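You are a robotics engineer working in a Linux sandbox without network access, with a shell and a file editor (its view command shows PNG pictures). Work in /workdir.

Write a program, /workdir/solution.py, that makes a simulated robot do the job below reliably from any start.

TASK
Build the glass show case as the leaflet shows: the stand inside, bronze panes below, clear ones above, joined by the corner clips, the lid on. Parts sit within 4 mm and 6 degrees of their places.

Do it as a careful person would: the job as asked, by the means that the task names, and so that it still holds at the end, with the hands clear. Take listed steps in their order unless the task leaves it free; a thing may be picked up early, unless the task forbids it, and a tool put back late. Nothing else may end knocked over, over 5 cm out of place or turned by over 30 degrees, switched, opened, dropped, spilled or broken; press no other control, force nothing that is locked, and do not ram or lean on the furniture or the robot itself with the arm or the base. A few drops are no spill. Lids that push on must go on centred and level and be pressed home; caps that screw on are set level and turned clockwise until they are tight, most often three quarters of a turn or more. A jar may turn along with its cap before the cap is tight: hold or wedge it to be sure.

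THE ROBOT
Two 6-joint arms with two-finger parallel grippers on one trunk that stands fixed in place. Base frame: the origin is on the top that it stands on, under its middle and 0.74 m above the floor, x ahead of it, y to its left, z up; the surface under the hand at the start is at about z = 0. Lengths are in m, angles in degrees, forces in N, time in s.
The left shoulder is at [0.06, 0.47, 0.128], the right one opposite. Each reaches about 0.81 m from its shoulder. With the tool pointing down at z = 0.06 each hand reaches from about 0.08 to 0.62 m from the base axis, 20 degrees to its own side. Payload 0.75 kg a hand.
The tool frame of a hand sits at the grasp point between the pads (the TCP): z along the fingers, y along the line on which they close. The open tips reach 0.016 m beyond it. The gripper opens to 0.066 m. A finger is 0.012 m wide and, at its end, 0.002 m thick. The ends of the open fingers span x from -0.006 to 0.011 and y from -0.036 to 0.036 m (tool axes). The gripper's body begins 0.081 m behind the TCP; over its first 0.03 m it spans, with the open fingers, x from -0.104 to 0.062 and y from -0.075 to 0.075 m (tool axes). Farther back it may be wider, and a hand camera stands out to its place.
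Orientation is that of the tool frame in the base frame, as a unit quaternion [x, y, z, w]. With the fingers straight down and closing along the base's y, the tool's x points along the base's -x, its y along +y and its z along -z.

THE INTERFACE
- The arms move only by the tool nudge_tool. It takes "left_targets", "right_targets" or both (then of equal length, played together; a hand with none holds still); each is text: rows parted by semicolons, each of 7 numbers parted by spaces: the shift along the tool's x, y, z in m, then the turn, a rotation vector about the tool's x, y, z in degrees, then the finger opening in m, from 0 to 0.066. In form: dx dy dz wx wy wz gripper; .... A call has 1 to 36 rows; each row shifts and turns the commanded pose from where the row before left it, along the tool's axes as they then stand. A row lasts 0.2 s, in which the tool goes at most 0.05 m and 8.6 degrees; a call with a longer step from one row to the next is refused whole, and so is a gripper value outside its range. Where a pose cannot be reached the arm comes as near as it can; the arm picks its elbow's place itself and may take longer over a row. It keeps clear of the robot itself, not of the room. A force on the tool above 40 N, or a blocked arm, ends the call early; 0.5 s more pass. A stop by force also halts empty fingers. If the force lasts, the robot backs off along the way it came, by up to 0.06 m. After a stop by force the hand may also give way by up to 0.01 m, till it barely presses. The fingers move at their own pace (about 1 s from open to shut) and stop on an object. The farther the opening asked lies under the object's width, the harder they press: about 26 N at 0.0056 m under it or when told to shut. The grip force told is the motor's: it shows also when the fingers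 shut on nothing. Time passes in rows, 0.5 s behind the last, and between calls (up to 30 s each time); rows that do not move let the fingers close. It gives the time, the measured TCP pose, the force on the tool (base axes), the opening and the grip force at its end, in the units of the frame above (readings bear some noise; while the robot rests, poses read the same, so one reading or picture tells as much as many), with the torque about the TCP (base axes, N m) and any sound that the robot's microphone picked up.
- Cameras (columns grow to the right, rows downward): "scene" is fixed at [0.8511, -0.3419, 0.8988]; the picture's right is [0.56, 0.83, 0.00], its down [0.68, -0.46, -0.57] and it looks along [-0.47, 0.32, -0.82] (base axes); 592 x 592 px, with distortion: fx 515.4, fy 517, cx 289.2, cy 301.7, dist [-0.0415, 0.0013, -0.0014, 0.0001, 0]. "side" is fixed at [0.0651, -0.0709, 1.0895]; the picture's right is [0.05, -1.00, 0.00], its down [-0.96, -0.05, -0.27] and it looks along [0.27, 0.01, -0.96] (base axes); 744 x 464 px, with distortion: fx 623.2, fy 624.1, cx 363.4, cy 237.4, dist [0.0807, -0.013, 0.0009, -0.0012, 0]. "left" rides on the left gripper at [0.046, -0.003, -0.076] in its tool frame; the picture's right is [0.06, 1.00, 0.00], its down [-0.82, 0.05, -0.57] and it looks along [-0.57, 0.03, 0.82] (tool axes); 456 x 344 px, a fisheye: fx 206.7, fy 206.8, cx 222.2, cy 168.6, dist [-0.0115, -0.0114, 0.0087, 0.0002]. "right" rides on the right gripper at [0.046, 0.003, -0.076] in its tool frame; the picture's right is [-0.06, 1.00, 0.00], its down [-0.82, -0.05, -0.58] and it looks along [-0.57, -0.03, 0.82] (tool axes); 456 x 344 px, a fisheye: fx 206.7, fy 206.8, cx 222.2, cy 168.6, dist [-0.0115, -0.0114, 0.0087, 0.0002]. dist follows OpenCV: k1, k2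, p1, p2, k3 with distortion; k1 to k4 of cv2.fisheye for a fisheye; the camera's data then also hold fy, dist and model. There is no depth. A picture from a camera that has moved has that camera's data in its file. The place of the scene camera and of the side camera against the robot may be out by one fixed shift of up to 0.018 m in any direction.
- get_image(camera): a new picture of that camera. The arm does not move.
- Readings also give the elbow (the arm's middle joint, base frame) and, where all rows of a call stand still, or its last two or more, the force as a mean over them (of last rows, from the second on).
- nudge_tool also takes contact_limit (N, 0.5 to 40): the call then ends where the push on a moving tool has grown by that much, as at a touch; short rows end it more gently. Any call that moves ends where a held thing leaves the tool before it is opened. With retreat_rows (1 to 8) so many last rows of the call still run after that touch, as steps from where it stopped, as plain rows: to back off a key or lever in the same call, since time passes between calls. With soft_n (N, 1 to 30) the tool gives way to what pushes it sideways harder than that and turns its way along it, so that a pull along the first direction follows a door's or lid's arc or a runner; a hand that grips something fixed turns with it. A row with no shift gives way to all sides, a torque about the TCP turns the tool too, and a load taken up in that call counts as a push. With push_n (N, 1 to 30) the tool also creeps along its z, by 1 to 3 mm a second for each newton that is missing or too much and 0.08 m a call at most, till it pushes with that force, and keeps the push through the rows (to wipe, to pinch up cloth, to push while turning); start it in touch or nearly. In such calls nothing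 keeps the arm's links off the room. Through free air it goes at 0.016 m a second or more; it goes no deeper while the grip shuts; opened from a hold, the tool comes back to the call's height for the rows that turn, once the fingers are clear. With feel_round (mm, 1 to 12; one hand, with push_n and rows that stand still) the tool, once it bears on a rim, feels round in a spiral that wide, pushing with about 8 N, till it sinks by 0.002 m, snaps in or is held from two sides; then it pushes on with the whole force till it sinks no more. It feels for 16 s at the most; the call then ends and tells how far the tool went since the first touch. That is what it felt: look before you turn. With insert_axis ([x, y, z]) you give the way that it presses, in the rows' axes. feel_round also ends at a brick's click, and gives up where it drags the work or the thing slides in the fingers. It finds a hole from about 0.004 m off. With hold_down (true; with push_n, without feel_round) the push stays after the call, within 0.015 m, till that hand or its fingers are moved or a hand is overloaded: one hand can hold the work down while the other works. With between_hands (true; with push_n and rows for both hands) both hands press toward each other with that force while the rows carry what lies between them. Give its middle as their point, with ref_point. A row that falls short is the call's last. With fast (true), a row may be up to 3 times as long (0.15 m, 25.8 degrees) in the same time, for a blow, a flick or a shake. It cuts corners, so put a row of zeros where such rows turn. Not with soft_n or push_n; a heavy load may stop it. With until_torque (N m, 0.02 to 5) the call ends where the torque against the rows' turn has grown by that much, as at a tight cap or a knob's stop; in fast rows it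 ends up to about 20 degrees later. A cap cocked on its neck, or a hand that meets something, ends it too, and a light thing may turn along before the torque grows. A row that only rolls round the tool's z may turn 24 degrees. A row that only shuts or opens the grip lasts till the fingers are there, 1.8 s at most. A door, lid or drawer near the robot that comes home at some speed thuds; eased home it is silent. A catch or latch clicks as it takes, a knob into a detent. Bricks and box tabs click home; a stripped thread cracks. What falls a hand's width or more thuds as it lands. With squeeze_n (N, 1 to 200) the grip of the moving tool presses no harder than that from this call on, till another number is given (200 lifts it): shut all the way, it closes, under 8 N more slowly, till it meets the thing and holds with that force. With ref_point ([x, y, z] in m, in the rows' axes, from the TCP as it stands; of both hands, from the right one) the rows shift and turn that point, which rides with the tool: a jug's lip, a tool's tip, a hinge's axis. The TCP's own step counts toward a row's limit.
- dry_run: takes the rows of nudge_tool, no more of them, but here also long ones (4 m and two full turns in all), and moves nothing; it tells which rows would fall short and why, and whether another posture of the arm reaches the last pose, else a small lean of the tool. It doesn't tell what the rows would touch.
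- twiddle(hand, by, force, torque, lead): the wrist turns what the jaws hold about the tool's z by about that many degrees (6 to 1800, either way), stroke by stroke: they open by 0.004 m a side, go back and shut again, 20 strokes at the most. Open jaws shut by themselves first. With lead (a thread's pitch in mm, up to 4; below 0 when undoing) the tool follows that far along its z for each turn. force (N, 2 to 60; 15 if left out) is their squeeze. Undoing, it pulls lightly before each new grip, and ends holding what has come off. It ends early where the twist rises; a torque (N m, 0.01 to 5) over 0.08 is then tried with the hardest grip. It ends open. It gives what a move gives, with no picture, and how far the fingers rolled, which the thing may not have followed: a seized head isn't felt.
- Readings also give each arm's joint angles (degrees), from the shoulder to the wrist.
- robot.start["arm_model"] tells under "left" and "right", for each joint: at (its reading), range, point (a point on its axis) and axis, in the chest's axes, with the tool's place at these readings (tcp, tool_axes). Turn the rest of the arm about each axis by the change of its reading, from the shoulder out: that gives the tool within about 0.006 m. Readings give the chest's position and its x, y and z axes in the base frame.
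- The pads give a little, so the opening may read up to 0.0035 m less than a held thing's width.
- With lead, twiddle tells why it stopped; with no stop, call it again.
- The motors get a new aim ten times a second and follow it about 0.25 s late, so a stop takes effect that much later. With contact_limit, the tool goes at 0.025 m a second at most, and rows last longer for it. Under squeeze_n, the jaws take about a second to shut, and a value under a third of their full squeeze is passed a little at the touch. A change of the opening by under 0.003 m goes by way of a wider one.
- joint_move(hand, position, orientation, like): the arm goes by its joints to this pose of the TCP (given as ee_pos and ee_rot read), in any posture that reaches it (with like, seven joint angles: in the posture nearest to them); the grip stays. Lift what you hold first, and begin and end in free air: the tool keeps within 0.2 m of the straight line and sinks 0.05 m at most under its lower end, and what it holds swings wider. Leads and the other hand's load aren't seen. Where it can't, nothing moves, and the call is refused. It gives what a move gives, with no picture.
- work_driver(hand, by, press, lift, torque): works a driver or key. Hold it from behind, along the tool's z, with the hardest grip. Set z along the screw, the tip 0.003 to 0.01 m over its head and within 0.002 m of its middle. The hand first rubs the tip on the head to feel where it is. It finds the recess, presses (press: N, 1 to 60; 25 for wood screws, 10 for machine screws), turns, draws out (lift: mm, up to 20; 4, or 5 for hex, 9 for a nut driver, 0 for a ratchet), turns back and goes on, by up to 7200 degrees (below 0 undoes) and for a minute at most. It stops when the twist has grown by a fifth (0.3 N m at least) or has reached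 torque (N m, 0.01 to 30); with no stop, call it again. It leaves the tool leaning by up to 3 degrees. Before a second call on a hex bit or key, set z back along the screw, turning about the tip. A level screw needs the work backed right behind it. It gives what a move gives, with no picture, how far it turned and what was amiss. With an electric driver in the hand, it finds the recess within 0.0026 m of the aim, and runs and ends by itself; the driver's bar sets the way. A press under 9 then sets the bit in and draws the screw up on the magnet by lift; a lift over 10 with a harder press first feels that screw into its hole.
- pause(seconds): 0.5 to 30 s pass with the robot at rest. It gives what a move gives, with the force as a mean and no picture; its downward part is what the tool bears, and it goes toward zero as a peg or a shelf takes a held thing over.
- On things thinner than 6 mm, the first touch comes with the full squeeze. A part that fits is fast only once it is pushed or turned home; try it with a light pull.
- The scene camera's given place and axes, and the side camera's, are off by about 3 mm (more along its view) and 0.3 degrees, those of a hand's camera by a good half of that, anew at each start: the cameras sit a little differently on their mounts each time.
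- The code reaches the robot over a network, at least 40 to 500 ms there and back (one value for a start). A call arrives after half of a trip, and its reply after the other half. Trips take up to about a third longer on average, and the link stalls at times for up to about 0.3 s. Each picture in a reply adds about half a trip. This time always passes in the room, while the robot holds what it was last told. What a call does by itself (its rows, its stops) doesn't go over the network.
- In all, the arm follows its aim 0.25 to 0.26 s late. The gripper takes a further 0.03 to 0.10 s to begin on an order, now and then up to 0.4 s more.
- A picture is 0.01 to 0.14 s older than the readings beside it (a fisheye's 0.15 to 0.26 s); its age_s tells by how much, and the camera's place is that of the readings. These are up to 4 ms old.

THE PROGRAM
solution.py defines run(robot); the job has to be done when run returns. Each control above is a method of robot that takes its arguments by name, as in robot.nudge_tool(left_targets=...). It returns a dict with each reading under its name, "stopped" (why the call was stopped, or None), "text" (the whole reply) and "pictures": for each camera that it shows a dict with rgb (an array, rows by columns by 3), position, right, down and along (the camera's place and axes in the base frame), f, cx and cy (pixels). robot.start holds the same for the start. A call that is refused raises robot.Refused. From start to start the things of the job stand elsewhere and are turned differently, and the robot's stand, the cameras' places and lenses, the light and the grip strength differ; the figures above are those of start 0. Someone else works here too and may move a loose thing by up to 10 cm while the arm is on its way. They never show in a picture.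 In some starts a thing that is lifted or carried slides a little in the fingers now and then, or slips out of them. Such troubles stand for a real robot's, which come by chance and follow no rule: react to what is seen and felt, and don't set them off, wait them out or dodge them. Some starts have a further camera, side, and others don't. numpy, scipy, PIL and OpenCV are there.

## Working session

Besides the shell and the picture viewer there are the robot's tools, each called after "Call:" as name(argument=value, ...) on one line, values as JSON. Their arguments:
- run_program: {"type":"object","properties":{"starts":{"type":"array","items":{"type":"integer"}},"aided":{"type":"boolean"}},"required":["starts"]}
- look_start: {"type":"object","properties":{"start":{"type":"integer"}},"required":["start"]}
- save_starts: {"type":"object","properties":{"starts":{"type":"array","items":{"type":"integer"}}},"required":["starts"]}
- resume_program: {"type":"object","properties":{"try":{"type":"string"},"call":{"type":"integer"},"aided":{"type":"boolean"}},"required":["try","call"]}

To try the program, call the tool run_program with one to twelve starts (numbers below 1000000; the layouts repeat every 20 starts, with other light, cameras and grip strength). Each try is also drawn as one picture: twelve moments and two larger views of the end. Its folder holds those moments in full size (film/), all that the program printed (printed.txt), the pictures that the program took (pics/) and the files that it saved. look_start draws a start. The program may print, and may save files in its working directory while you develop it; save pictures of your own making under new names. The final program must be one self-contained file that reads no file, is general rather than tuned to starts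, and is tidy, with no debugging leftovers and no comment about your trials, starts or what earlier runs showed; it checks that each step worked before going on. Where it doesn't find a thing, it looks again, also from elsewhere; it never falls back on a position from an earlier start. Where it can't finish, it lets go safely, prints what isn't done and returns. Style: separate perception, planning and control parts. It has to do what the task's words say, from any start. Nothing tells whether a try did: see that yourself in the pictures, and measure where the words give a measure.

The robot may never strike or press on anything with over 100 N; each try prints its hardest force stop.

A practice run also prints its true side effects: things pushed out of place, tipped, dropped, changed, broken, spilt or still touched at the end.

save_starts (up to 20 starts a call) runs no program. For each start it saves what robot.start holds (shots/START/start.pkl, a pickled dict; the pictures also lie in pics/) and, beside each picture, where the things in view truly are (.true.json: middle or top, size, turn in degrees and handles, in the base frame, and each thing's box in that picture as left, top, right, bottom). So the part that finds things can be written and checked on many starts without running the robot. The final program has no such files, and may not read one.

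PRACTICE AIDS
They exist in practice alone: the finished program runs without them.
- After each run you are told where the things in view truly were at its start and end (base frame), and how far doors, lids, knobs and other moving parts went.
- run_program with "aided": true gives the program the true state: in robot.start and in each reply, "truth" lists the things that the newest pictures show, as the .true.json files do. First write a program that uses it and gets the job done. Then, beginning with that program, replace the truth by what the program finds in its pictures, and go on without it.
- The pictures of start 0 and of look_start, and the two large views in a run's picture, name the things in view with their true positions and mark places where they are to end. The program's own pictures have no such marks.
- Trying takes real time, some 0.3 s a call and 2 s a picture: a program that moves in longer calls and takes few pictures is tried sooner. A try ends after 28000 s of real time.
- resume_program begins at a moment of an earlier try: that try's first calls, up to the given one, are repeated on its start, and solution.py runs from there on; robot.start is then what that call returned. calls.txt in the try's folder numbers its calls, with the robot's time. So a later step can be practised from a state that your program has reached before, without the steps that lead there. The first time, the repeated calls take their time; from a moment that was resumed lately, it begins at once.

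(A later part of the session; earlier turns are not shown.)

```bash
cd /workdir; cat src/65*.py src/70*.py
```

```text
def awkwardness(joints):
    """How near a posture is to a stretched elbow and to the wrist's limits, where the arm is least exact."""
    elbow, twist, pitch, roll = np.degrees(joints[2:])
    excess = [(60 - elbow) / 20, (pitch - 103) / 15, (35 - pitch) / 15, (abs(roll) - 145) / 20, (abs(twist) - 120) / 30]
    return (np.maximum(excess, 0) ** 2).sum()


def sameness(target, camera, others):
    """By what angle a camera looks at the target too much like the most similar of some other cameras."""
    sights = unit([target - pose[:3, 3] for pose in [camera, *others]])
    return np.maximum(0, 40 * DEG - np.arccos(np.clip(sights[1:] @ sights[0], -1, 1))).max(initial=0)


def watching(hand, room, hiders, points, doubts, unlike):
    """Postures from which the hand's camera best tells where some points lie, the best first.

    doubts: for each part that bears on the points its shape, its pose and the information that there is on the pose.
    """
    def cost(effort, joints):
        camera, variance = hand.model.camera(joints), 0
        for shape, pose, known in doubts:
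            near = points[np.argsort(np.linalg.norm(points - shape.body.at(pose).points.mean(0), axis=1))]
            levers = swing(apply(inverse(pose), near if shape is doubts[0][0] else near[:1]))
            covariance = np.linalg.inv(known + hand.lens.information(camera, shape, pose, hiders))
            variance += np.einsum("nij,jk,nik,i->n", levers, covariance, levers, (1, 1, 0.3)).mean()
        return np.log(variance) + 0.4 * effort + 2 * sameness(points.mean(0), camera, unlike)

    ways = vantages(hand, room, points.mean(0), (0.16, 0.2, 0.25, 0.31), (12, 25, 38, 52, 68))
    return [joints for _, joints in cheapest_first((cost(effort, joints), joints) for effort, joints in ways)]


Transfer = collections.namedtuple("Transfer", "cost hand grip goal final passing", defaults=(None,) * 5)
Passing = collections.namedtuple("Passing", "giver grip pose")
NO_WAY = Transfer(np.inf)
LIFT, STAND_OFF = 34 * MM, 42 * MM


def headroom(part_top, tool, width):
    """How far the hand must rise for its fingertips to clear a height."""
    return part_top + 14 * MM - apply(tool, fingers(round(width / MM)).points)[:, 2].min()


def opening_for(shape, grip):
    return min(WIDE_OPEN, grip.width + shape.play)


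class Planner:
    """Chooses the hand, the grip and the goal for moving one part."""

    def __init__(self, world, hands, part):
        self.world, self.hands, self.part, self.shape = world, hands, part, part.shape
        self.obstacles = world.obstacles([part])
        self.known, self.barred = {}, []

    def strain(self, hand, grip, pose, carried):
        """The cost of reaching down to a part in this pose, and of holding it this much higher; inf if it cannot be."""
        tool, opening = pose @ grip.tool, opening_for(self.shape, grip)
        key = (hand.side, grip.width, carried, (tool.round(4) + 0).tobytes())
            self.known[key] = np.inf
            low = posture(hand, tool) if tool[2, 2] < -0.3 and abs(tool[2, 1]) < 0.2 else None
            if low is not None:
                rise = max(carried, headroom(apply(pose, self.shape.body.points)[:, 2].max(), tool, opening))
                high = posture(hand, raised(tool, rise))
                room = Room(hand, self.obstacles, opening)
                clearance = -1 if high is None else min(room.clearance(low), room.clearance(high))
                if clearance > 2 * MM:
                    lean = np.arccos(min(1, -tool[2, 2]))
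                    self.known[key] = awkwardness(low) + (4 * MM / clearance) ** 2 + 0.7 * lean ** 2 + 0.2 * awkwardness(high)

    def carried(self, final):
        """How high over its goal the part arrives."""
        return self.shape.depth + 29 * MM if final else LIFT

    def holds(self, pose=None):
        """The ways in which the part can be taken where it is, or in another pose; each a cost, a hand and a grip."""
        if pose is None and self.part.holder is not None:
            return [(0, self.part.holder, self.part.holder.present_grip())]
        pose = self.part.pose if pose is None else pose
        ways = [(self.strain(hand, grip, pose, LIFT) + self.reluctance(hand, grip, pose), hand, grip)
                for hand in self.hands for grip in self.shape.grips]
        return cheapest_first(way for way in ways if way[0] < np.inf)

    def reluctance(self, hand, grip, pose):
        """The cost of reaching across the case, and of grips like those that led nowhere."""
        across = pose[1, 3] * hand.arm.shoulder[1] < 0
        alike = [np.inf if grip is way.grip else 0.4 for way in self.barred + self.part.failures if way.hand is hand]
        return 1.2 * across + sum(alike)

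    def has_route(self, transfer):
        hand, grip = transfer.hand, transfer.grip
        start = raised(self.part.pose, LIFT) if transfer.passing is None else transfer.passing.pose
        start = hand.joints if hand is self.part.holder else posture(hand, start @ grip.tool)
        goal = posture(hand, raised(transfer.goal @ grip.tool, self.carried(transfer.final)))
        return Room(hand, self.obstacles, grip.width, self.shape.body.at(inverse(grip.tool))).route(start, goal) is not None

    def best(self, holds, poses, final):
        """The best way from one of the holds to one of the poses, however the part is turned in it."""
        best, goals = NO_WAY, [pose @ twin for pose in poses for twin in self.shape.twins]
        for cost, hand, grip in holds:
            if 0.6 * cost < best.cost:
                for goal in goals:
                    total = 0.6 * cost + self.strain(hand, grip, goal, self.carried(final))
                    if total < best.cost:
                        best = Transfer(total, hand, grip, goal, final)
        return best

    def direct(self, place, pose=None):
        return self.best(self.holds(pose), [place], True)

    def free_spots(self):
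        """Where the part could be set down, the best first."""
        radius = max(np.linalg.norm(self.shape.body.at(rest).points[:, :2], axis=1).max() for rest in self.shape.rests)
        others = union([self.world.known([self.part]), BENCH.walls])
        shoulders = np.array([apply(hand.model.base(), hand.arm.shoulder)[:2] for hand in self.hands])
        spots = []
        for x, y in corners(np.arange(-0.2, 0.33, 0.02), np.arange(-0.54, 0.55, 0.02)):
            reach = np.linalg.norm(shoulders - (x, y), axis=1).min()
            if 0.2 < reach < 0.48:
                column = cylinder(radius / MM + 8, 0, 60, 8).at(shift(x, y, 0))
                heights, room = ground_under(column.points), column.gaps(others).min()
                if np.ptp(heights) == 0 and room > 8 * MM:
                    way = np.linalg.norm(self.part.pose[:2, 3] - (x, y))
                    spots.append((abs(reach - 0.32) + 0.2 * way - 2 * min(room, 0.06) - heights[0], x, y, heights[0]))
        chosen = []
        for _, *spot in sorted(spots):
            if all(np.linalg.norm(np.subtract(spot, other)) > 0.07 for other in chosen):
                chosen.append(spot)
        return chosen[:4]

    def resting_poses(self, spot):
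        """Poses in which the part could be left at a spot, each with the index of its rest."""
        return [(index, shift(*spot) @ turn(EZ, yaw * DEG) @ rest)
                for index, (rest, turns) in enumerate(zip(self.shape.rests, self.shape.turns)) for yaw in range(0, turns, 20)]

    def regrip(self, place):
        """A way to set the part down so that it can then be built in, or at least lies more nearly right."""
        holds, best = self.holds(), NO_WAY
        now = len(self.shape.rests) - 1 if self.part.holder else self.part.rest()
        for spot in self.free_spots():
            for index, pose in self.resting_poses(spot):
                first = self.best(holds[:40], [pose], False) if index <= min(now, 1) else NO_WAY
                if first.cost < best.cost:
                    after = min(self.direct(place, pose).cost, 8 + 4 * index if index < now else np.inf)
                    best = min(best, first._replace(cost=first.cost + after), key=lambda way: way.cost)
            if best.cost < 5:
                break
        return best

    def put_away(self):
        """A way to be rid of the held part: into a free slot of a rack, or down on a free spot."""
        taken = [part.pose[:3, 3] for part in self.world.parts if part.racked]
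        slots = [pose for _, pose in RACK_SLOTS if all(np.abs(pose[:3, 3] - other).max() > 0.02 for other in taken)]
        poses = [pose for spot in self.free_spots() for index, pose in self.resting_poses(spot) if index < 2] \
            if self.shape.rests else slots
        return self.best(self.holds(), poses, False)

    def relay(self, place):
        """A way for one hand to bring the part and pass it in mid-air to the other, which builds it in."""
        def hand_at(grip):
            return union([fingers(round(opening_for(self.shape, grip) / MM)), PALM]).at(grip.tool)

        onward = [self.best([(self.reluctance(hand, grip, np.eye(4)), hand, grip)], [place], True)
                  for hand in self.hands for grip in self.shape.grips]
        pairs = [(way.cost + 0.6 * cost, way, giver, grip) for way in onward if way.cost < np.inf
                 for cost, giver, grip in self.holds()
                 if giver is not way.hand and hand_at(grip).gaps(hand_at(way.grip)).min() > 9 * MM]
        for cost, way, giver, grip in cheapest_first(pairs)[:6]:
            pose = self.meeting([(giver, grip), (way.hand, way.grip)])
            if pose is not None:
                return way._replace(cost=cost + 2, passing=Passing(giver, grip, pose))
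        return NO_WAY

    def meeting(self, grips):
        """A pose in mid-air in which both hands can hold the part, and can draw back from it; or None."""
        ways = []
        for x, y, z, yaw in corners((-0.15, -0.05, 0.05, 0.15), (-0.1, 0, 0.1), (0.1, 0.18, 0.26), range(0, 360, 15)):
            pose = shift(x, y, z) @ turn(EZ, yaw * DEG)
            postures = [[posture(hand, pose @ grip.tool @ shift(0, 0, -back)) for back in (0, STAND_OFF)] for hand, grip in grips]
            if all(joints is not None for pair in postures for joints in pair):
                ways.append((sum(awkwardness(joints) for pair in postures for joints in pair) + z + (abs(x) < 0.1), pose, postures))
        for _, pose, postures in cheapest_first(ways):
            arms = [outline(hand.model.links(pair[0]), 0.02) for (hand, _), pair in zip(grips, postures)]
            clear = [Room(hand, self.obstacles, 0.03).clearance(joints) for (hand, _), pair in zip(grips, postures) for joints in pair]
            if min(*clear, self.shape.body.at(pose).gaps(self.obstacles).min()) > 25 * MM and arms[0].gaps(arms[1]).min() > 8 * MM:
                return pose
        return None


def choose(world, hands, parts):
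    """Which of some parts of one shape to move next, and how."""
    shape = parts[0].shape
    planners, places = [Planner(world, hands, part) for part in parts], world.open_places(shape)
    for attempt in range(10):
        ways = [[planner.direct(place) for place in places] for planner in planners]
        costs = np.minimum([[way.cost for way in row] for row in ways], 20)
        pairs = list(zip(*linear_sum_assignment(costs)))
        row, column = min(pairs, key=lambda pair: (costs[pair] > 10, pair[1] if isinstance(shape, Pane) else costs[pair]))
        way, planner = ways[row][column], planners[row]
        if way.cost > 6 or len(planner.barred) > 1:
            detour = planner.regrip(places[column]) if shape.rests else planner.relay(places[column])
            way = min(way._replace(cost=way.cost + 5 * len(planner.barred)), detour, key=lambda each: each.cost)
        if way.hand is None:
            break
        if planner.has_route(way):
            return planner.part, way
        planner.barred.append(way)
    raise Trouble(f"there is no way to move the {shape.name}")
# ======================================================================================
# Control
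# ======================================================================================

class Lag:
    """How far an arm's joints stay off their aims; it is learnt on the way.

    For each joint the terms are: a constant, sag under weight, friction, and friction that grows with weight.
    """

    USUAL = np.radians([(0, 0, 0.15, 0), (-0.17, -0.2, 0.42, 0.13), (0, -0.13, 0.1, 0.08),
                        (0, -0.7, 0.11, 0), (0, -0.6, 0.13, 0), (0, -0.5, 0.13, 0)])
    SPREAD = np.radians([(0.03, 0, 0.05, 0), (0.15, 0.1, 0.2, 0.08), (0.15, 0.06, 0.15, 0.06),
                         (0.04, 0.3, 0.04, 0), (0.04, 0.3, 0.04, 0), (0.04, 0, 0.04, 0)])
    NOISE = np.radians([0.12, 0.16, 0.22, 0.2, 0.25, 0.2])

    def __init__(self, arm):
        self.arm, self.terms, self.covariance = arm, self.USUAL, self.SPREAD[..., None] ** 2 * np.eye(4)

    def factors(self, joints, heading):
        weight = self.arm.weight(joints)
        return np.stack(np.broadcast_arrays(1, weight, heading, heading * np.abs(weight)), 1)

    def aim_for(self, joints, heading=0):
        """What the motors must be told for the joints to stop at these angles when they come with this heading."""
        return joints + (self.factors(joints, heading) * self.terms).sum(1)

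    def learn(self, aim, joints, heading, moved):
        factors = self.factors(joints, heading) * moved[:, None]
        leverage = np.einsum("jab,jb->ja", self.covariance, factors)
        gain = leverage / ((leverage * factors).sum(1) + self.NOISE ** 2)[:, None]
        self.terms = self.terms + gain * np.clip(aim - self.aim_for(joints, heading), -1.2 * DEG, 1.2 * DEG)[:, None]
        self.covariance = self.covariance - gain[..., None] * leverage[:, None] + (0.12 * self.SPREAD[..., None]) ** 2 * np.eye(4)


class Hand:
    """One arm with its gripper: sends it along joint paths, making up for sag and friction."""

    WAIST, SHOULDER, ELBOW, ROLL = np.eye(6)[[0, 1, 2, 5]]

    def __init__(self, robot, side, base, hands):
        self.robot, self.side, self.hands = robot, side, hands
        self.arm = Arm(side, robot.start)
        self.model = Calibration(self.arm, base)
        self.part = self.hold = self.grip = None
        self.read(robot.start)
        self.aim, self.opening = self.joints, WIDE_OPEN
        self.heading, self.lag = np.zeros(6), Lag(self.arm)
        self.lens = View(robot.start["pictures"][side])
        self.lens.blockers = self.in_own_sight(WIDE_OPEN)

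    def read(self, reply):
        self.joints, self.width = self.arm.read(reply), reply[self.side + "_width"]
        self.carry()

    def carry(self):
        if self.part is not None and self.part.holder is self:
            self.part.pose = self.tool() @ self.hold

    def tool(self):
        return self.model.tool(self.joints)

    def outline(self, joints=None):
        links = self.model.links(self.joints if joints is None else joints)
        return union([outline(links, self.width), TURRET.at(links[0])])

    def in_own_sight(self, width):
        """The parts of the hand that its camera sees, in the camera's frame."""
        return union([fingers(round(width / MM)), RAIL]).at(inverse(self.model.seat()))

    def grasp(self, part, grip, pose):
        """Notes that a part, at about this pose, is in the hand; the pads let it only slide and turn between them."""
        pad, actual = grip.tool @ shift(*PAD), inverse(pose) @ self.tool() @ shift(*PAD)
        if part.shape.round_grip:
            pad = turn(EZ, np.arctan2(actual[1, 1], actual[0, 1]) - np.arctan2(pad[1, 1], pad[0, 1])) @ pad
        slip = motion_of(inverse(pad) @ actual) * (1, 0, 1, 0, 1, 0)
        self.part, self.grip, self.hold = part, grip, inverse(pad @ motion(slip) @ shift(*-PAD))
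        part.holder, part.racked = self, False
        self.carry()

    def feels(self, grip):
        """Whether the opening is that of fingers shut on a part with this grip."""
        return max(MM, grip.width - 4.5 * MM) < self.width < grip.width + 2.5 * MM

    def close_on(self, part, grip, error=np.eye(4)):
        """Shuts the fingers on a part; error is how this hand's reckoning differs from that of the part's pose."""
        opening, pose = self.opening, error @ part.pose
        self.set_opening(0, 2)
        if not self.feels(grip):
            self.set_opening(opening)
            raise Trouble(f"the fingers missed the {part.shape.name}")
        self.grasp(part, grip, pose)

    def release(self, play):
        if self.part is not None and self.part.holder is self:
            self.part.holder = None
        self.part = None
        self.set_opening(max(self.opening, self.width + 2 * MM + play))

    def spread_of_part(self):
        return spread_about(self.part.pose, self.tool() @ shift(*PAD), self.part.shape.in_hand)

    def present_grip(self):
        return Grip(inverse(self.hold), self.grip.width)

    def take_reply(self, reply):
        for hand in self.hands:
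            hand.read(reply)

    def synchronise(self):
        """Sets the commanded pose, which the rows build on, to a known one where the hand stands."""
        aim = self.lag.aim_for(self.joints)
        pose = self.arm.tool(aim)
        like = np.insert(np.degrees(aim * self.arm.signs), 2, 0)
        try:
            self.take_reply(self.robot.joint_move(hand=self.side, position=pose[:3, 3].tolist(), like=like.tolist(),
                                                  orientation=Rotation.from_matrix(pose[:3, :3]).as_quat().tolist()))
        except self.robot.Refused:
            aim = self.joints
        self.aim, self.heading = aim, np.zeros(6)

    def send(self, aims):
        """Plays one row for each aim."""
        for first in range(0, len(aims), 36):
            poses = [self.arm.tool(aim) for aim in [self.aim] + aims[first:first + 36]]
            steps = [motion_of(inverse(one) @ other) / np.repeat([1, DEG], 3) for one, other in zip(poses, poses[1:])]
            rows = "; ".join(" ".join(f"{value:.7f}" for value in [*step, self.opening]) for step in steps)
            try:
                reply = self.robot.nudge_tool(**{self.side + "_targets": rows})
            except self.robot.Refused as refusal:
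                self.synchronise()
                raise Trouble(f"the {self.side} arm refused a move: {refusal}") from refusal
            self.aim = aims[first:first + 36][-1]
            self.take_reply(reply)
            if reply["stopped"] or "out of reach" in reply["text"]:
                self.synchronise()
                raise Trouble(f"the {self.side} arm: {reply['stopped'] or 'out of reach'}")

    def play(self, path, free):
        """Goes through postures, one for each row; in free air it learns how far the joints fall short."""
        aims, run = [], np.zeros(6)
        for before, joints in zip([self.joints] + path, path):
            step = joints - before
            run = step + run * (run * step >= 0)
            self.heading = np.clip(self.heading + step / (0.06 * DEG), -1, 1)
            aims += [self.lag.aim_for(each, self.heading) for each in ((joints,) if aims else (before, joints))]
        self.send(aims + aims[-1:])
        if free:
            self.lag.learn(self.aim, self.joints, self.heading, np.abs(run) > 0.5 * DEG)

    def follow(self, waypoints):
        """Goes through joint waypoints in free air, easing in and out at each."""
        path = [self.joints]
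        for waypoint in waypoints:
            path += self.leg(path[-1], waypoint)
        self.play(path[1:], True)

    def leg(self, start, end):
        """Rows between two postures that keep well within what a row may move."""
        count = 1
        while True:
            shares = np.linspace(0, 1, count + 1)
            shares = shares - 0.6 * np.sin(2 * np.pi * shares) / (2 * np.pi) * min(1, 6 / count)
            path = [start + share * (end - start) for share in shares]
            poses = [self.arm.tool(joints) for joints in path]
            steps = np.array([offset(one, other) for one, other in zip(poses, poses[1:])])
            excess = (np.linalg.norm(steps.reshape(-1, 2, 3), axis=2) / (0.036, 7.5 * DEG)).max()
            if excess <= 1:
                return path[1:]
            count = max(count + 1, int(count * excess))

    def glide(self, tools, pace=4 * MM, free=False):
        """Goes in straight lines through tool poses."""
        path = []
        for before, tool in zip([self.tool()] + tools, tools):
            step = offset(before, tool)
            count = int(max(np.linalg.norm(step[:3]), 0.1 * np.linalg.norm(step[3:])) / pace) + 1
            path += [self.model.solve(nudged(before, step * share / count)) for share in range(1, count + 1)]
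        if any(joints is None for joints in path):
            raise Trouble(f"the {self.side} arm cannot reach that far")
        self.play(path, free)

    def reach(self, tools, tolerance, pace=6 * MM):
        """Glides through tool poses in free air, and once or twice more to the last while the pads are not there."""
        self.glide(tools, pace, True)
        for _ in range(2):
            if np.linalg.norm(self.misses(tools[-1], PAD)) > tolerance:
                self.glide(tools[-1:], pace, True)

    def misses(self, tool, points, joints=None):
        """How far points of the tool frame are from where they would be at a tool pose."""
        return apply(tool, points) - apply(self.model.tool(self.joints if joints is None else joints), points)

    def nearest(self, tool, points):
        """The joints that bring points of the tool frame nearest to their goals while the elbow stays as it is."""
        joints, moving = self.joints.copy(), self.ELBOW == 0
        weights = 1 / (np.array([0.15, 0.15, 0.6]) * MM * np.sqrt(len(points)))
        for _ in range(3):
            jacobian = np.kron(np.eye(2), self.model.base()[:3, :3]) @ self.arm.jacobian(joints)[:, moving]
            rows = weights[:, None] * swing(points @ tool[:3, :3].T) @ jacobian
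            wanted = np.r_[(self.misses(tool, points, joints) * weights).ravel(), offset(self.model.tool(joints), tool)[3:] / DEG]
            joints[moving] += np.linalg.lstsq(np.r_[rows.reshape(-1, 5), jacobian[3:] / DEG], wanted, rcond=None)[0]
        return joints

    def astray(self, tool, points):
        """How far sideways of their goals a stroke of the shoulder alone would take the points."""
        goal = self.nearest(tool, points)
        stroked = self.joints + self.SHOULDER * (goal - self.joints)
        return np.linalg.norm(self.misses(self.model.tool(goal), points, stroked)[:, :2], axis=1).max()

    def line_up(self, tool, points, tolerance):
        """Sets the wrist and waist so that a stroke of the shoulder alone takes the points to their goals.

        Shoulder and elbow have much friction and rest meanwhile. The wrist takes no small steps, so it gets a jolt.
        """
        trim, light = np.zeros(6), 1 - self.SHOULDER - self.ELBOW
        for attempt in range(4):
            if self.astray(tool, points) < tolerance * (1 + 0.2 * attempt):
                return
            step = light * (self.nearest(tool, points) - self.joints)
            self.heading = self.ROLL + self.WAIST * np.clip(self.heading + step / (0.03 * DEG), -1, 1)
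            goal = self.joints + step
            aim = self.lag.aim_for(goal, self.heading * (1 - 0.5 * self.WAIST)) + trim
            self.send([aim - 5 * DEG * self.ROLL] + [aim] * 3)
            trim = 0.5 * trim + 0.4 * light * np.clip(goal - self.joints, -0.4 * DEG, 0.4 * DEG)

    def stroke(self, height, point):
        """Lowers a point of the tool frame to a height with the shoulder alone."""
        now, lower = (apply(self.model.tool(self.joints + step * self.SHOULDER), point)[2] for step in (0, DEG))
        angle = (height - now) / (lower - now) * DEG
        taken_up = self.aim + self.SHOULDER * (self.lag.aim_for(self.joints, 1) - self.aim)
        self.send([taken_up + share * angle * self.SHOULDER for share in (0, 0.3, 0.6, 0.85, 1, 1)])
        self.heading = np.where(self.SHOULDER, 1, self.heading)

    def set_opening(self, opening, rows=1):
        self.opening = float(np.clip(opening, 0, WIDE_OPEN))
        self.send([self.aim] * rows)
```

```bash
cd /workdir; cat src/80*.py; cat dev/hooks.py dev/logger.py
```

```text
class Crew:
    """Takes the two hands through free air, and takes pictures with them."""

    def __init__(self, robot):
        base = locate_robot(robot)
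        self.world, self.hands = World(base), []
        self.hands += [Hand(robot, side, base, self.hands) for side in SIDES]
        self.sight = Sight(robot, self.world, self.hands)

    def other(self, hand):
        return self.hands[1 - self.hands.index(hand)]

    def obstacles(self, hand):
        return union([self.world.obstacles([hand.part]), self.other(hand).outline()])

    def room(self, hand):
        load = None if hand.part is None else hand.part.shape.body.at(hand.hold)
        return Room(hand, self.obstacles(hand), max(hand.width, hand.opening), load)

    def go(self, hand, choices, insist=True):
        """Takes the arm to the first of some postures to which there is a way."""
        room = self.room(hand)
        for joints in itertools.islice((joints for joints in choices if joints is not None), 6):
            route = room.route(hand.joints, joints)
            if route is not None:
                return hand.follow(route)
        if insist and self.other(hand).part is None and self.park(self.other(hand)):
            return self.go(hand, choices, False)
        raise Trouble(f"there is no free way for the {hand.side} arm")

    def park(self, hand):
        """Takes an arm out of the way; tells whether it had to move."""
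        parked = np.radians([-5 if hand.side == "left" else 5, -35, 125, 0, 80, 0])
        moving = travel(hand.joints, parked) > 0.02
        if moving:
            self.go(hand, [parked], False)
        return moving

    def make_way(self, hand, tools):
        """Parks the other arm unless it is well clear of this one at all these tool poses."""
        other = self.other(hand)
        postures = [joints for joints in map(hand.model.solve, tools) if joints is not None]
        if any(hand.outline(joints).gaps(other.outline()).min() < 35 * MM for joints in postures):
            self.park(other)

    def rise_clear(self, hand):
        for _ in range(3):
            if self.room(hand).clearance(hand.joints) < 6 * MM:
                hand.glide([raised(hand.tool(), 22 * MM)])

    def inspect(self, spots):
        """Pictures of some spots on one side of the case, each from another direction."""
        hand, views = self.hands[int(spots[0][1] < 0)], []
        hand.opening = WIDE_OPEN
        for x, y in spots:
            target = np.array([x, y, 0.03])
            ways = vantages(hand, self.room(hand), target, (0.22, 0.28), (50, 66, 84), 12)
            ways = [(effort + sameness(target, hand.model.camera(joints), [view.pose for view in views]), joints)
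                    for effort, joints in ways]
            if ways:
                self.go(hand, [joints for _, joints in cheapest_first(ways)])
                views.append(self.sight.look(hand))
        return views

    def explore(self):
        """Calibrates both arms over the bench, and finds the loose parts at the board's two ends."""
        for hand in self.hands:
            hand.synchronise()
            self.sight.look(hand)
        views = []
        for hand, side in zip(self.hands, (1, -1)):
            self.park(self.other(hand))
            views += self.inspect([(0.02, 0.14 * side)])
            views += self.inspect([(x, 0.36 * side) for x in (0.13, 0, 0.06)])
        find_missing(self.sight, views)
        self.world.unexplored = []

    def search(self):
        """Looks for the missing parts: where one was last seen, and then all over the table."""
        near = self.world.last_seen[:2]
        spots = sorted(corners((-0.16, 0.04, 0.24), (-0.46, -0.28, -0.09, 0.09, 0.28, 0.46)), key=lambda spot: np.linalg.norm(spot - near))
        for spot in [near] + spots:
            with contextlib.suppress(Trouble):
                find_missing(self.sight, self.inspect([spot] * 3))
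            if not self.world.lacking():
                return
        raise Hopeless(f"a {self.world.lacking()[0].name} cannot be found")


# ======================================================================================
# The job
# ======================================================================================

class Builder(Crew):
    """Does the leaflet's steps, checks each, and goes on after those that fail."""

    HOVER = 7 * MM
    PATIENCE = 16

    def fetch(self, part, hand, grip):
        """Picks a part up, after a last look at it from just above."""
        hand.opening = opening_for(part.shape, grip)
        rise = headroom(part.top(), part.pose @ grip.tool, hand.opening)
        self.make_way(hand, [raised(part.pose @ grip.tool, height) for height in (0, 0.06)])
        self.go(hand, [posture(hand, raised(part.pose @ grip.tool, rise))])
        view = self.sight.look(hand)
        pose = confirm(self.sight, view, part)
        gone = [part] if pose is None else vanished(self.sight, view, self.world.lying_near(part))
        if gone:
            self.world.forget(gone[0])
            raise Trouble(f"the {gone[0].shape.name} is not where it was")
        part.pose = pose
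        tool = pose @ grip.tool
        hand.reach([raised(tool, rise - 8 * MM), tool], 2 * MM)
        hand.close_on(part, grip)
        hand.reach([raised(hand.tool(), LIFT)], 6 * MM, 7 * MM)
        self.measure_held(hand, [self.sight.look(hand)], {})

    def pass_over(self, part, passing, taker, grip):
        """Hands a part from one hand to the other in mid-air."""
        giver = passing.giver
        self.make_way(giver, [passing.pose @ inverse(giver.hold)])
        self.go(giver, [posture(giver, passing.pose @ inverse(giver.hold))])
        self.measure_held(giver, [self.sight.look(giver)], {})
        taker.opening = opening_for(part.shape, grip)
        self.go(taker, [posture(taker, part.pose @ grip.tool @ shift(0, 0, -STAND_OFF))])
        view = self.sight.look(taker)
        spread = spread_about(part.pose, part.pose @ grip.tool, mm_deg(2.5, 2.5, 2.5, 1.2, 1.2, 1.2))
        found = self.sight.measure([view], {part: (part.pose, spread)}, 16)[part]
        if found.support < 0.15:
            raise Trouble(f"the {taker.side} hand does not see the {part.shape.name} that it is to take")
        error = found.pose @ inverse(part.pose)
        try:
            taker.reach([found.pose @ grip.tool @ shift(0, 0, -back) for back in (STAND_OFF - 10 * MM, 0)], 2 * MM)
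            taker.close_on(part, grip, error)
        finally:
            free = giver if part.holder is taker else taker
            free.release(part.shape.play + 6 * MM)
            free.glide([free.tool() @ shift(0, 0, -STAND_OFF)], 6 * MM)

    def guesses(self, hand, place):
        """Where the parts that will bear the held one are taken to be, and how surely."""
        return {part: (part.place, np.diag(part.shape.slack)) for part, _ in self.world.bearers(hand.part.shape, place)}

    def measure_held(self, hand, views, others):
        """Measures how the part lies in the hand, whose own picture comes first, and some other parts along with it."""
        part = hand.part
        findings = measure_in_hand(self.sight, views, hand, others)
        for each, found in findings.items():
            each.pose = found.pose
        hand.hold = inverse(hand.tool()) @ part.pose
        return findings

    def watch(self, hand, pose, unlike=()):
        """Brings the other hand's camera to where it best sees the held part come to a pose; gives its pose."""
        watcher, part, camera = self.other(hand), hand.part, hand.model.camera(hand.joints)
        opaque = [part.solid()] if part.shape.opaque else []
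        hiders = union([self.world.hiders([part]), fingers(round(hand.width / MM)).at(hand.tool())] + opaque)
        guesses = {part: (part.pose, hand.spread_of_part()), **self.guesses(hand, pose)}
        doubts = [(each.shape, at, np.linalg.inv(spread @ spread.T) + 0.3 * hand.lens.information(camera, each.shape, at, hiders))
                  for each, (at, spread) in guesses.items()]
        low = hand.model.solve(pose @ inverse(hand.hold))
        room = Room(watcher, union([self.obstacles(watcher), hand.outline(low)]), WIDE_OPEN)
        watcher.opening = WIDE_OPEN
        mouth = apply(raised(pose, part.shape.depth), part.shape.keys)
        self.go(watcher, watching(watcher, room, union([hiders, hand.outline()]), mouth, doubts, unlike))
        return watcher.model.camera(watcher.joints)

    def survey(self, hand, place):
        """Measures the held part and its bearers with both hands' cameras; gives the pose in which it will sit."""
        views = [self.sight.look(each) for each in (hand, self.other(hand))]
        self.measure_held(hand, views, self.guesses(hand, place))
        return self.world.seat_for(hand.part.shape, place)

    def line_up(self, hand, place, entry):
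        """Brings the held part over its opening, ready for the stroke; gives its seat as last seen."""
        seat = self.survey(hand, place)
        for _ in range(3):
            tool, keys = seat @ entry.touch @ inverse(hand.hold), apply(hand.hold, hand.part.shape.keys)
            far = np.abs(hand.misses(raised(tool, self.HOVER), keys)).max() > 3 * MM
            if far:
                hand.glide([raised(tool, self.HOVER)], free=True)
            hand.line_up(tool, keys, 0.6 * MM)
            if not far:
                break
            seat = self.survey(hand, place)
        return seat

    def enter(self, hand, place, seat, entry):
        """Takes the held part into its opening and presses it home; tells whether it sits."""
        part, shape = hand.part, hand.part.shape
        middle = shape.keys.mean(0)
        hand.stroke(apply(seat @ entry.touch, middle)[2] - entry.dip, apply(hand.hold, middle))
        if entry.path:
            hand.glide([seat @ pose @ inverse(hand.hold) for pose in entry.path], 3 * MM)
        if part.height_over(seat) > shape.depth - 4 * MM:
            return False
        hand.glide([raised(seat, -2.5 * MM) @ inverse(hand.hold)], 3 * MM)
        return part.height_over(self.survey(hand, place)) < 2 * MM

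    def true_up(self, hand, place):
        """Brings a seated part, and with it those that bear it, upright and over its place."""
        part, push = hand.part, np.zeros(6)
        for _ in range(3):
            if part.sideways_of(place) < part.shape.leeway:
                break
            push = 0.5 * (push + offset(part.pose, place) * (1, 1, 0, 0, 0, 1))
            hand.glide([nudged(raised(place, -1.5 * MM), push) @ inverse(hand.hold)], 2 * MM)
            self.survey(hand, place)

    def insert(self, hand, place):
        """Puts the held part into a place, trying in several ways and watching from more than one side."""
        shape, cameras = hand.part.shape, []
        hover = raised(place @ shape.entry(0).touch, self.HOVER + 2 * MM) @ inverse(hand.hold)
        self.make_way(hand, [raised(hover, height) for height in (-0.02, 0.04)])
        self.go(hand, [posture(hand, raised(hover, 20 * MM))])
        hand.glide([hover], 6 * MM, True)
        for attempt in range(6):
            if attempt % 2 == 0:
                cameras.append(self.watch(hand, place, cameras))
            entry = shape.entry(attempt)
            seat = self.line_up(hand, place, entry)
            if self.enter(hand, place, seat, entry):
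                return self.true_up(hand, place)
            clear = raised(seat, shape.depth + self.HOVER) @ inverse(hand.hold)
            hand.glide([raised(hand.tool(), clear[2, 3] - hand.tool()[2, 3] + 4 * MM),
                        raised(seat @ shape.entry(attempt + 1).touch, self.HOVER) @ inverse(hand.hold)], free=True)
        hand.part.tired = True
        raise Trouble(f"the {shape.name} would not go in")

    def set_down(self, hand, pose):
        """Lowers the held part until it bears on the board or the table."""
        self.go(hand, [posture(hand, raised(pose @ inverse(hand.hold), LIFT))])
        self.measure_held(hand, [self.sight.look(hand)], {})
        hand.reach([raised(pose @ inverse(hand.hold), 6 * MM)], 2 * MM)
        hand.glide([raised(pose @ inverse(hand.hold), -2 * MM)], 3 * MM)
        hand.part.pose = shift(*(hand.part.pose - pose)[:2, 3], 0) @ pose

    def let_go(self, hand):
        part = hand.part
        hand.release(part.shape.play)
        hand.reach([raised(hand.tool(), headroom(part.top(), hand.tool(), hand.opening))], 6 * MM, 7 * MM)

    def check(self, part):
        """Looks with both hands at a part that was just built in; if it does not sit, it is to be taken again."""
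        views = [self.sight.look(hand) for hand in self.hands]
        found = self.sight.measure(views, {part: (part.pose, np.diag(2 * part.shape.slack))})[part]
        part.pose = found.pose
        if found.support < 0.15:
            self.world.forget(part)
            raise Trouble(f"the {part.shape.name} has left its place")

    def deliver(self, part, transfer):
        hand = transfer.hand
        if transfer.final or not part.shape.rests:
            self.insert(hand, transfer.goal)
            part.place, part.racked = (transfer.goal, False) if transfer.final else (None, True)
        else:
            self.set_down(hand, transfer.goal)
        self.let_go(hand)
        if transfer.final:
            self.check(part)

    def advance(self, shape):
        """Moves one part: one of the shape that comes next, or one that is still held and has to be put away."""
        held = [hand.part for hand in self.hands if hand.part is not None]
        if held and (held[0].tired or held[0].shape is not shape or self.world.lacking()):
            part, transfer = held[0], Planner(self.world, self.hands, held[0]).put_away()
            if transfer.hand is None:
                raise Trouble(f"there is no place to put the {part.shape.name} down")
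            part.tired = False
            return self.deliver(part, transfer)
        if self.world.lacking():
            return self.search()
        part, transfer = choose(self.world, self.hands, held or self.world.spare(shape))
        try:
            if not held:
                self.fetch(part, *(transfer.passing[:2] if transfer.passing else transfer[1:3]))
            if transfer.passing:
                self.pass_over(part, transfer.passing, transfer.hand, transfer.grip)
            self.deliver(part, transfer)
        except Trouble:
            part.failures.append(transfer)
            raise

    def recover(self):
        """Notes what the hands no longer hold, and lifts them clear."""
        for hand in self.hands:
            if hand.part is not None and not hand.feels(hand.grip):
                self.world.forget(hand.part)
                hand.release(0.02)
            self.rise_clear(hand)

    def build(self):
        self.explore()
        for _ in range(self.PATIENCE):
            try:
                self.recover()
                while (shape := self.world.next_shape()) is not None:
                    self.advance(shape)
                return
            except Trouble as trouble:
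                print(f"Setback: {trouble}.")
        raise Hopeless("too many steps have failed")

    def finish(self):
        """Puts down whatever is still held, and takes both hands away from the work."""
        with contextlib.suppress(Trouble):
            self.recover()
        for hand in self.hands:
            if hand.part is not None:
                with contextlib.suppress(Trouble):
                    hand.part.tired = True
                    self.advance(hand.part.shape)
        for hand in self.hands:
            with contextlib.suppress(Trouble):
                self.park(hand)


def run(robot):
    builder = Builder(robot)
    try:
        builder.build()
    except (Trouble, Hopeless) as reason:
        print(f"Giving up: {reason}.")
    builder.finish()
    left = [f"{len(places)} x {shape.name}" for shape in BUILD_ORDER if (places := builder.world.open_places(shape))]
    print("Not built in: " + ", ".join(left) + "." if left else "The show case is built.")
import pickle, io, time, traceback, sys, base64, zlib
np.set_printoptions(precision=2, suppress=True, linewidth=200)
U6 = mm_deg(1, 1, 1, 1, 1, 1)
class _P(pickle.Pickler):
    def persistent_id(s, o):
        if isinstance(o, type) and globals().get(o.__name__) is o: return ('g', o.__name__)
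        if isinstance(o, Shape): return ('g', [k for k in ('STAND', 'BRONZE', 'CLIP', 'CLEAR', 'LID') if globals()[k] is o][0])
        if o is globals().get('ROBOT', 0): return ('g', 'ROBOT')
        if isinstance(o, np.ndarray) and o.ndim == 3 and o.size > 100000: return ('none',)
class _U(pickle.Unpickler):
    def persistent_load(s, p): return globals()[p[1]] if p[0] == 'g' else None
def freeze(o):
    f = io.BytesIO(); _P(f, 4).dump(o); return zlib.compress(f.getvalue(), 1)
def thaw(b): return _U(io.BytesIO(zlib.decompress(b))).load()
def wrap(cls, name, before=None, after=None):
    old = getattr(cls, name)
    def new(s, *a, **k):
        if before: before(s, *a)
        r = old(s, *a, **k)
        if after: after(s, r, *a)
        return r
    setattr(cls, name, new)
def _pack(r):
    r = dict(r)
    if r.get('pictures'):
        r['pictures'] = {c: dict(p, rgb=cv2.imencode('.png', np.asarray(p['rgb']))[1]) for c, p in r['pictures'].items()}
    return r
class Logged:
    def __init__(s, robot):
        s._r = robot; s.start = robot.start; s.Refused = robot.Refused; s.log = [('start', {}, _pack(robot.start), 0)]; s.truth = robot.start.get('truth') or []
        s.snaps = []; s.lines = []; s.t0 = time.time()
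    def __getattr__(s, name):
        def call(**kw):
            t = time.time(); r = getattr(s._r, name)(**kw); s.log.append((name, kw, _pack(r), time.time() - t))
            if r.get('truth'): s.truth = r['truth']
            return r
        return call
    def save(s):
        pickle.dump(s.log, open('log.pkl', 'wb')); pickle.dump(s.snaps, open('snaps.pkl', 'wb')); open('trace.txt', 'w').write('\n'.join(s.lines) + '\n')
def say(*a, loud=False):
    line = '%d ' % (len(ROBOT.log) - 1) + ' '.join(str(x) for x in a); ROBOT.lines.append(line)
    if loud: print(line)
def snap(tag, *o): ROBOT.snaps.append((tag, len(ROBOT.log) - 1, freeze(o)))
def r1(v): return ' '.join('%.1f' % x for x in np.ravel(v))
def _looked(s, v, hand):
    v.index = len(ROBOT.log) - 1
    if not v.located: say('  unlocated', hand.side)
def _measured(s, r, views, guesses, *a):
    for p, f in r.items():
        ref = guesses[p][0]
        say('   meas', p.shape.name, 'sup %.2f n %d' % (f.support, f.count), 'd', r1(motion_of(inverse(ref) @ f.pose) / U6))
def _surveyed(s, seat, hand, place):
    p = hand.part
    say('  survey keys', ' | '.join(r1(k) for k in (apply(inverse(seat) @ p.pose, p.shape.keys) - p.shape.keys) / MM), 'rot', r1(motion_of(inverse(seat) @ p.pose)[3:] / DEG), 'seat', r1(offset(place, seat) / U6), 'w %.1f' % (hand.width / MM))
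def _fetch(s, part, hand, grip):
    tool = part.pose @ grip.tool
    say('FETCH', part.shape.name, hand.side, 'from', r1(part.pose[:3, 3] / MM), 'rest', part.rest() if part.shape.rests else '-', 'lean %.0f' % np.degrees(np.arccos(-tool[2, 2].clip(-1, 1))), 't %.0f' % (time.time() - ROBOT.t0))
def _deliver(s, part, t):
    say('DELIVER', t.hand.side, 'to', r1(t.goal[:3, 3] / MM), 'final' if t.final else 'regrip', 'cost %.1f' % t.cost, 'lean %.0f' % np.degrees(np.arccos(-(t.goal @ t.grip.tool)[2, 2].clip(-1, 1))))
def _held(s, r, hand, *a):
    say('   hold', r1(motion_of(shift(*-PAD) @ hand.hold @ hand.grip.tool @ shift(*PAD)) / U6))
wrap(Builder, 'deliver', _deliver)
wrap(Builder, 'measure_held', None, _held)
wrap(Search, 'judge', None, lambda s, r, *a: say('   judged', s.shape.name, '%.2f' % r[0], r1(r[1][:3, 3] / MM)))
wrap(Builder, 'check', None, lambda s, r, p: say('CHECKED', p.shape.name, r1(offset(p.place, p.pose) / U6)))
wrap(Builder, 'explore', None, lambda s, r: say('EXPLORED', ' | '.join(p.shape.name + ' ' + r1(p.pose[:3, 3] / MM) for p in s.world.parts[8:])))
wrap(Sight, 'look', lambda s, *a: snap('look', s, *a), _looked)
wrap(Sight, 'measure', lambda s, *a: snap('measure', s, *a), _measured)
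wrap(Builder, 'survey', None, _surveyed)
wrap(Builder, 'fetch', _fetch)
for _n in ('advance', 'insert', 'let_go', 'pass_over', 'true_up', 'recover', 'search', 'finish'): wrap(Builder, _n, (lambda n: lambda s, *a: (snap(n, s, *a), say(n) if n != 'advance' else 0))(_n))
def _lined(s, r, tool, pts, tol):
    g = s.nearest(tool, pts); st = np.where(np.arange(6) == 1, g, s.joints)
    say('   lined', ' | '.join(r1(m) for m in s.misses(tool, pts, st)[:2] / MM), 'rot', r1(offset(s.model.tool(st), tool)[3:] / DEG))
wrap(Hand, 'line_up', None, _lined)
wrap(Hand, 'play', None, lambda s, r, path, free: say('   moved', s.side[0], len(path), 'off', r1(offset(s.model.tool(path[-1]), s.tool()) / U6), '' if free else 'contact'))
wrap(Hand, 'stroke', None, lambda s, r, h, p: say('   stroked, above aim by %.1f' % ((apply(s.tool(), p)[2] - h) / MM), 'at', r1(apply(s.tool(), p) / MM)))
wrap(Builder, 'enter', lambda s, *a: snap('enter', s, *a), lambda s, r, *a: say('  ENTERED' if r else '  FAILED'))
wrap(Builder, 'watch', None, lambda s, r, h, pose, *a: say('  watcher at', r1((s.other(h).model.camera(s.other(h).joints)[:3, 3] - pose[:3, 3]) / MM)))
_ti = Trouble.__init__
def _tinit(s, *a):
    _ti(s, *a)
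    if 'ROBOT' in globals(): say('TROUBLE', *a)
Trouble.__init__ = _tinit
_run = run
def run(robot):
    global ROBOT
    ROBOT = r = Logged(robot); t = time.time()
    try: _run(r)
    except Exception: traceback.print_exc(file=sys.stdout, limit=-4)
    finally:
        r.save(); print('calls', len(r.log) - 1, 'real %.0f in calls %.0f' % (time.time() - t, sum(l[3] for l in r.log)))
```

```bash
cd /workdir; cat dev/meas.py dev/lib.py dev/mkres.py dev/x5.py dev/ed.py; ls runs
```

```text
# usage: meas.py run [idx ...]  : redo measure calls; compare with truth; draw those listed
exec(open('dev/lib.py').read())
run=int(sys.argv[1]);want=[int(a) for a in sys.argv[2:] if a.isdigit()];L=load(run);ims=[]
TR={'stand':'display stand','clip':'corner clip','lid':'case lid'}
CEN={'stand':(0,0,.034),'clip':(.009,.009,0),'lid':(0,0,.0215)}
pl=[t for l in L for t in (l[2].get('truth') or []) if t['name']=='case plinth']
for tag,i,b in snaps(run):
    if tag!='measure' or (want and i not in want): continue
    ROBOT=Replay(L,i);S,views,guesses,*rest=thaw(b)
    for v in views: refill(v,L)
    r=S.measure(views,guesses,*rest);o=[]
    for p,f in r.items():
        c=apply(f.pose,CEN.get(p.shape.name,(0,0,.0545)));s='%s %.2f/%d'%(p.shape.name,f.support,f.count)
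        T=[t for v in views for t in (L[v.index][2].get('truth') or []) if t['name']==TR.get(p.shape.name,p.shape.name)]
        if T:
            t=min(T,key=lambda t:np.linalg.norm(np.array(t['centre'])-(*pl[0]['centre'][:2],0)-c))
            s+=' err %s tilt %.1f/%d'%(((c-t['centre']+(*pl[0]['centre'][:2],0))/MM).round(1),np.degrees(np.arccos(abs(f.pose[2,2]))),t['tilt'])
        o.append(s)
    print(i,' | '.join(o))
    if want:
        for v in views:
            if 'z' in sys.argv:
                u=v.project(list(r.values())[0].pose[None,:3,3])[0];u=np.clip(u,(75,57),(381,287));ims.append(show(v,FITS[-1],6,crop=(u[0]-75,u[1]-57,u[0]+75,u[1]+57)))
            else: ims.append(show(v,FITS[-1],2))
if ims: save('v/a.png',ims,2)
import os; os.environ["OMP_NUM_THREADS"]="1"; os.environ["OPENBLAS_NUM_THREADS"]="1"
import glob,pickle,time,sys
for f in sorted(glob.glob('/workdir/src/*.py')): exec(compile(open(f).read(),f,'exec'))
exec(open('/workdir/dev/hooks.py').read())
def save(name,imgs,cols=2):
    h=max(i.shape[0] for i in imgs);w=max(i.shape[1] for i in imgs);rows=(len(imgs)+cols-1)//cols
    W=np.zeros((rows*h,cols*w,3),np.uint8)
    for k,i in enumerate(imgs): W[k//cols*h:k//cols*h+i.shape[0],k%cols*w:k%cols*w+i.shape[1]]=i
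    cv2.imwrite(name,W[...,::-1])
def show(view,fit=None,scale=2,gamma=.7,crop=None,pts=None):
    img=cv2.resize((255*(view.rgb.clip(0,255)/255)**gamma).astype(np.uint8),None,fx=scale,fy=scale,interpolation=cv2.INTER_CUBIC)
    def dot(u,col):
        u=(u+.5)*scale-.5
        if np.abs(u).max()<5000: cv2.circle(img,(int(u[0]*16),int(u[1]*16)),14 if scale>1.5 else 9,col,-1,cv2.LINE_AA,4)
    if fit is not None:
        k=0
        for p in fit.probes:
            n=len(p.points)
            if p.view is view:
                mv=(fit.offsets-fit.misses)[k:k+n,0]; hit=(fit.strengths*np.exp(-.5*(fit.misses/.9)**2))[k:k+n].max(1,initial=0)
                for u,h in zip(p.pixels+mv[:,None]*p.normals,hit): dot(u,(0,80,255) if h>.4 else (255,0,0))
            k+=n
    if pts is not None:
        for u in view.project(pts): dot(u,(255,0,255))
    if crop is not None:
        x0,y0,x1,y1=[int(c*scale) for c in crop]; img=img[max(y0,0):y1,max(x0,0):x1]
    return img
def tool_of(r,h): return frame(Rotation.from_quat(r[h+'_ee_rot']).as_matrix(),r[h+'_ee_pos'])

def load(run):
    if not isinstance(run,str): run=sorted(glob.glob('/workdir/runs/%03d_*'%run))[0]
    L=pickle.load(open(run+'/log.pkl','rb'))
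    for n,k,r,t in L:
        for p in (r.get('pictures') or {}).values(): p['rgb']=cv2.imdecode(p['rgb'],-1)
    return L
def rectify(v,T,us,vs,step,grid,gamma=.5):
    a,b=np.meshgrid(np.arange(*us,step),np.arange(*vs,step));u=v.project(apply(T,np.stack([a,b,a*0],-1)*MM))
    im=(255*(v.colours(u,v.rgb).clip(0,255)/255)**gamma*v.inside(u,0)[...,None]).astype(np.uint8)
    for g in range(-2000,2000,grid):
        if us[0]<=g<us[1]: c=int((g-us[0])/step);im[::4,c]=(255,0,0);cv2.putText(im,str(g),(c+1,10),0,.35,(255,0,0))
        if vs[0]<=g<vs[1]: c=int((g-vs[0])/step);im[c,::4]=(255,0,0);cv2.putText(im,str(g),(0,c-1),0,.35,(255,0,0))
    return im

import json
def rundir(run): return sorted(glob.glob('/workdir/runs/%03d_*'%run))[0] if not isinstance(run,str) else run
def snaps(run): return pickle.load(open(rundir(run)+'/snaps.pkl','rb'))
class Replay:
    def __init__(s,L,i=0): s.L,s.i,s.start=L,i,L[0][2]
    def get_image(s,camera):
        s.i+=1;assert s.L[s.i][0]=='get_image',s.L[s.i][0];return s.L[s.i][2]
def refill(v,L):
    c=L[v.index][1]['camera'];w=View(L[v.index][2]['pictures'][c],getattr(v,'gains',None) if hasattr(v,'gains') else white_balance(L[0][2]['pictures'][c]));v.rgb,v.smooth=w.rgb,w.smooth;return v
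FITS=[]
wrap(Fit,'__init__',None,lambda s,*a:(FITS.append(s),FITS.__delitem__(slice(0,-20))))
def start_of(n): return pickle.load(open(f'/workdir/shots/{n}/start.pkl','rb'))
def truth_of(n): return [t for f in glob.glob(f'/workdir/shots/{n}/pics/*.true.json') for t in json.load(open(f))['things']]
# usage: mkres.py run call [tag] -> dev/res.py holding the snapshot made at that call
import sys,glob,pickle,base64
d=sorted(glob.glob('/workdir/runs/%03d_*'%int(sys.argv[1])))[0];tag=sys.argv[3] if len(sys.argv)>3 else 'advance'
b=[b for t,i,b in pickle.load(open(d+'/snaps.pkl','rb')) if t==tag and i==int(sys.argv[2])][-1]
open('/workdir/dev/res.py','w').write('SNAP = base64.b64decode(%r)\n'%base64.b64encode(b))
print(d,len(b))
def run(robot):
    B=thaw(SNAP)[0]
    for shape in (CLEAR,CLEAR,CLEAR): B.add(shape)
    t=choose(B.world,B.hands,LID);B.fetch(t);hand=t.hand;snap('lifted',B,t)
    pose=raised(t.goal,.06);B.go(hand,[posture(hand,pose@inverse(hand.hold))])
    w=B.other(hand)
    for el,d in((-25,(.17,.2)),(0,(.17,.2))):
        ways=cheapest_first(vantages(w,B.room(w),pose[:3,3],d,(el,)))
        if ways: B.go(w,[j for _,j in ways]);B.survey(hand,t.goal)
    snap('held',B,t)
def sub(f,a,b,n=1):
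    import glob
    f=glob.glob('/workdir/src/%s*'%f)[0] if f.isdigit() else f
    s=open(f).read(); assert a in s,(f,a); open(f,'w').write(s.replace(a,b) if n==0 else s.replace(a,b,n))
def between(f,a,b,new):
    import glob
    f=glob.glob('/workdir/src/%s*'%f)[0] if f.isdigit() else f
    s=open(f).read();i=s.index(a);j=len(s) if b is None else s.index(b,i);open(f,'w').write(s[:i]+new+s[j:])
002_start0
003_start0
004_start0
005_start0
006_start0
006_start5
006_start9
007_start0
008_start0
009_start3
010_start3
011_start3
012_start3
013_start3
014_start3
015_start3
016_start106
016_start128
016_start149
016_start170
016_start192
016_start20
016_start213
016_start237
016_start259
016_start41
016_start62
016_start84
017_start23
```

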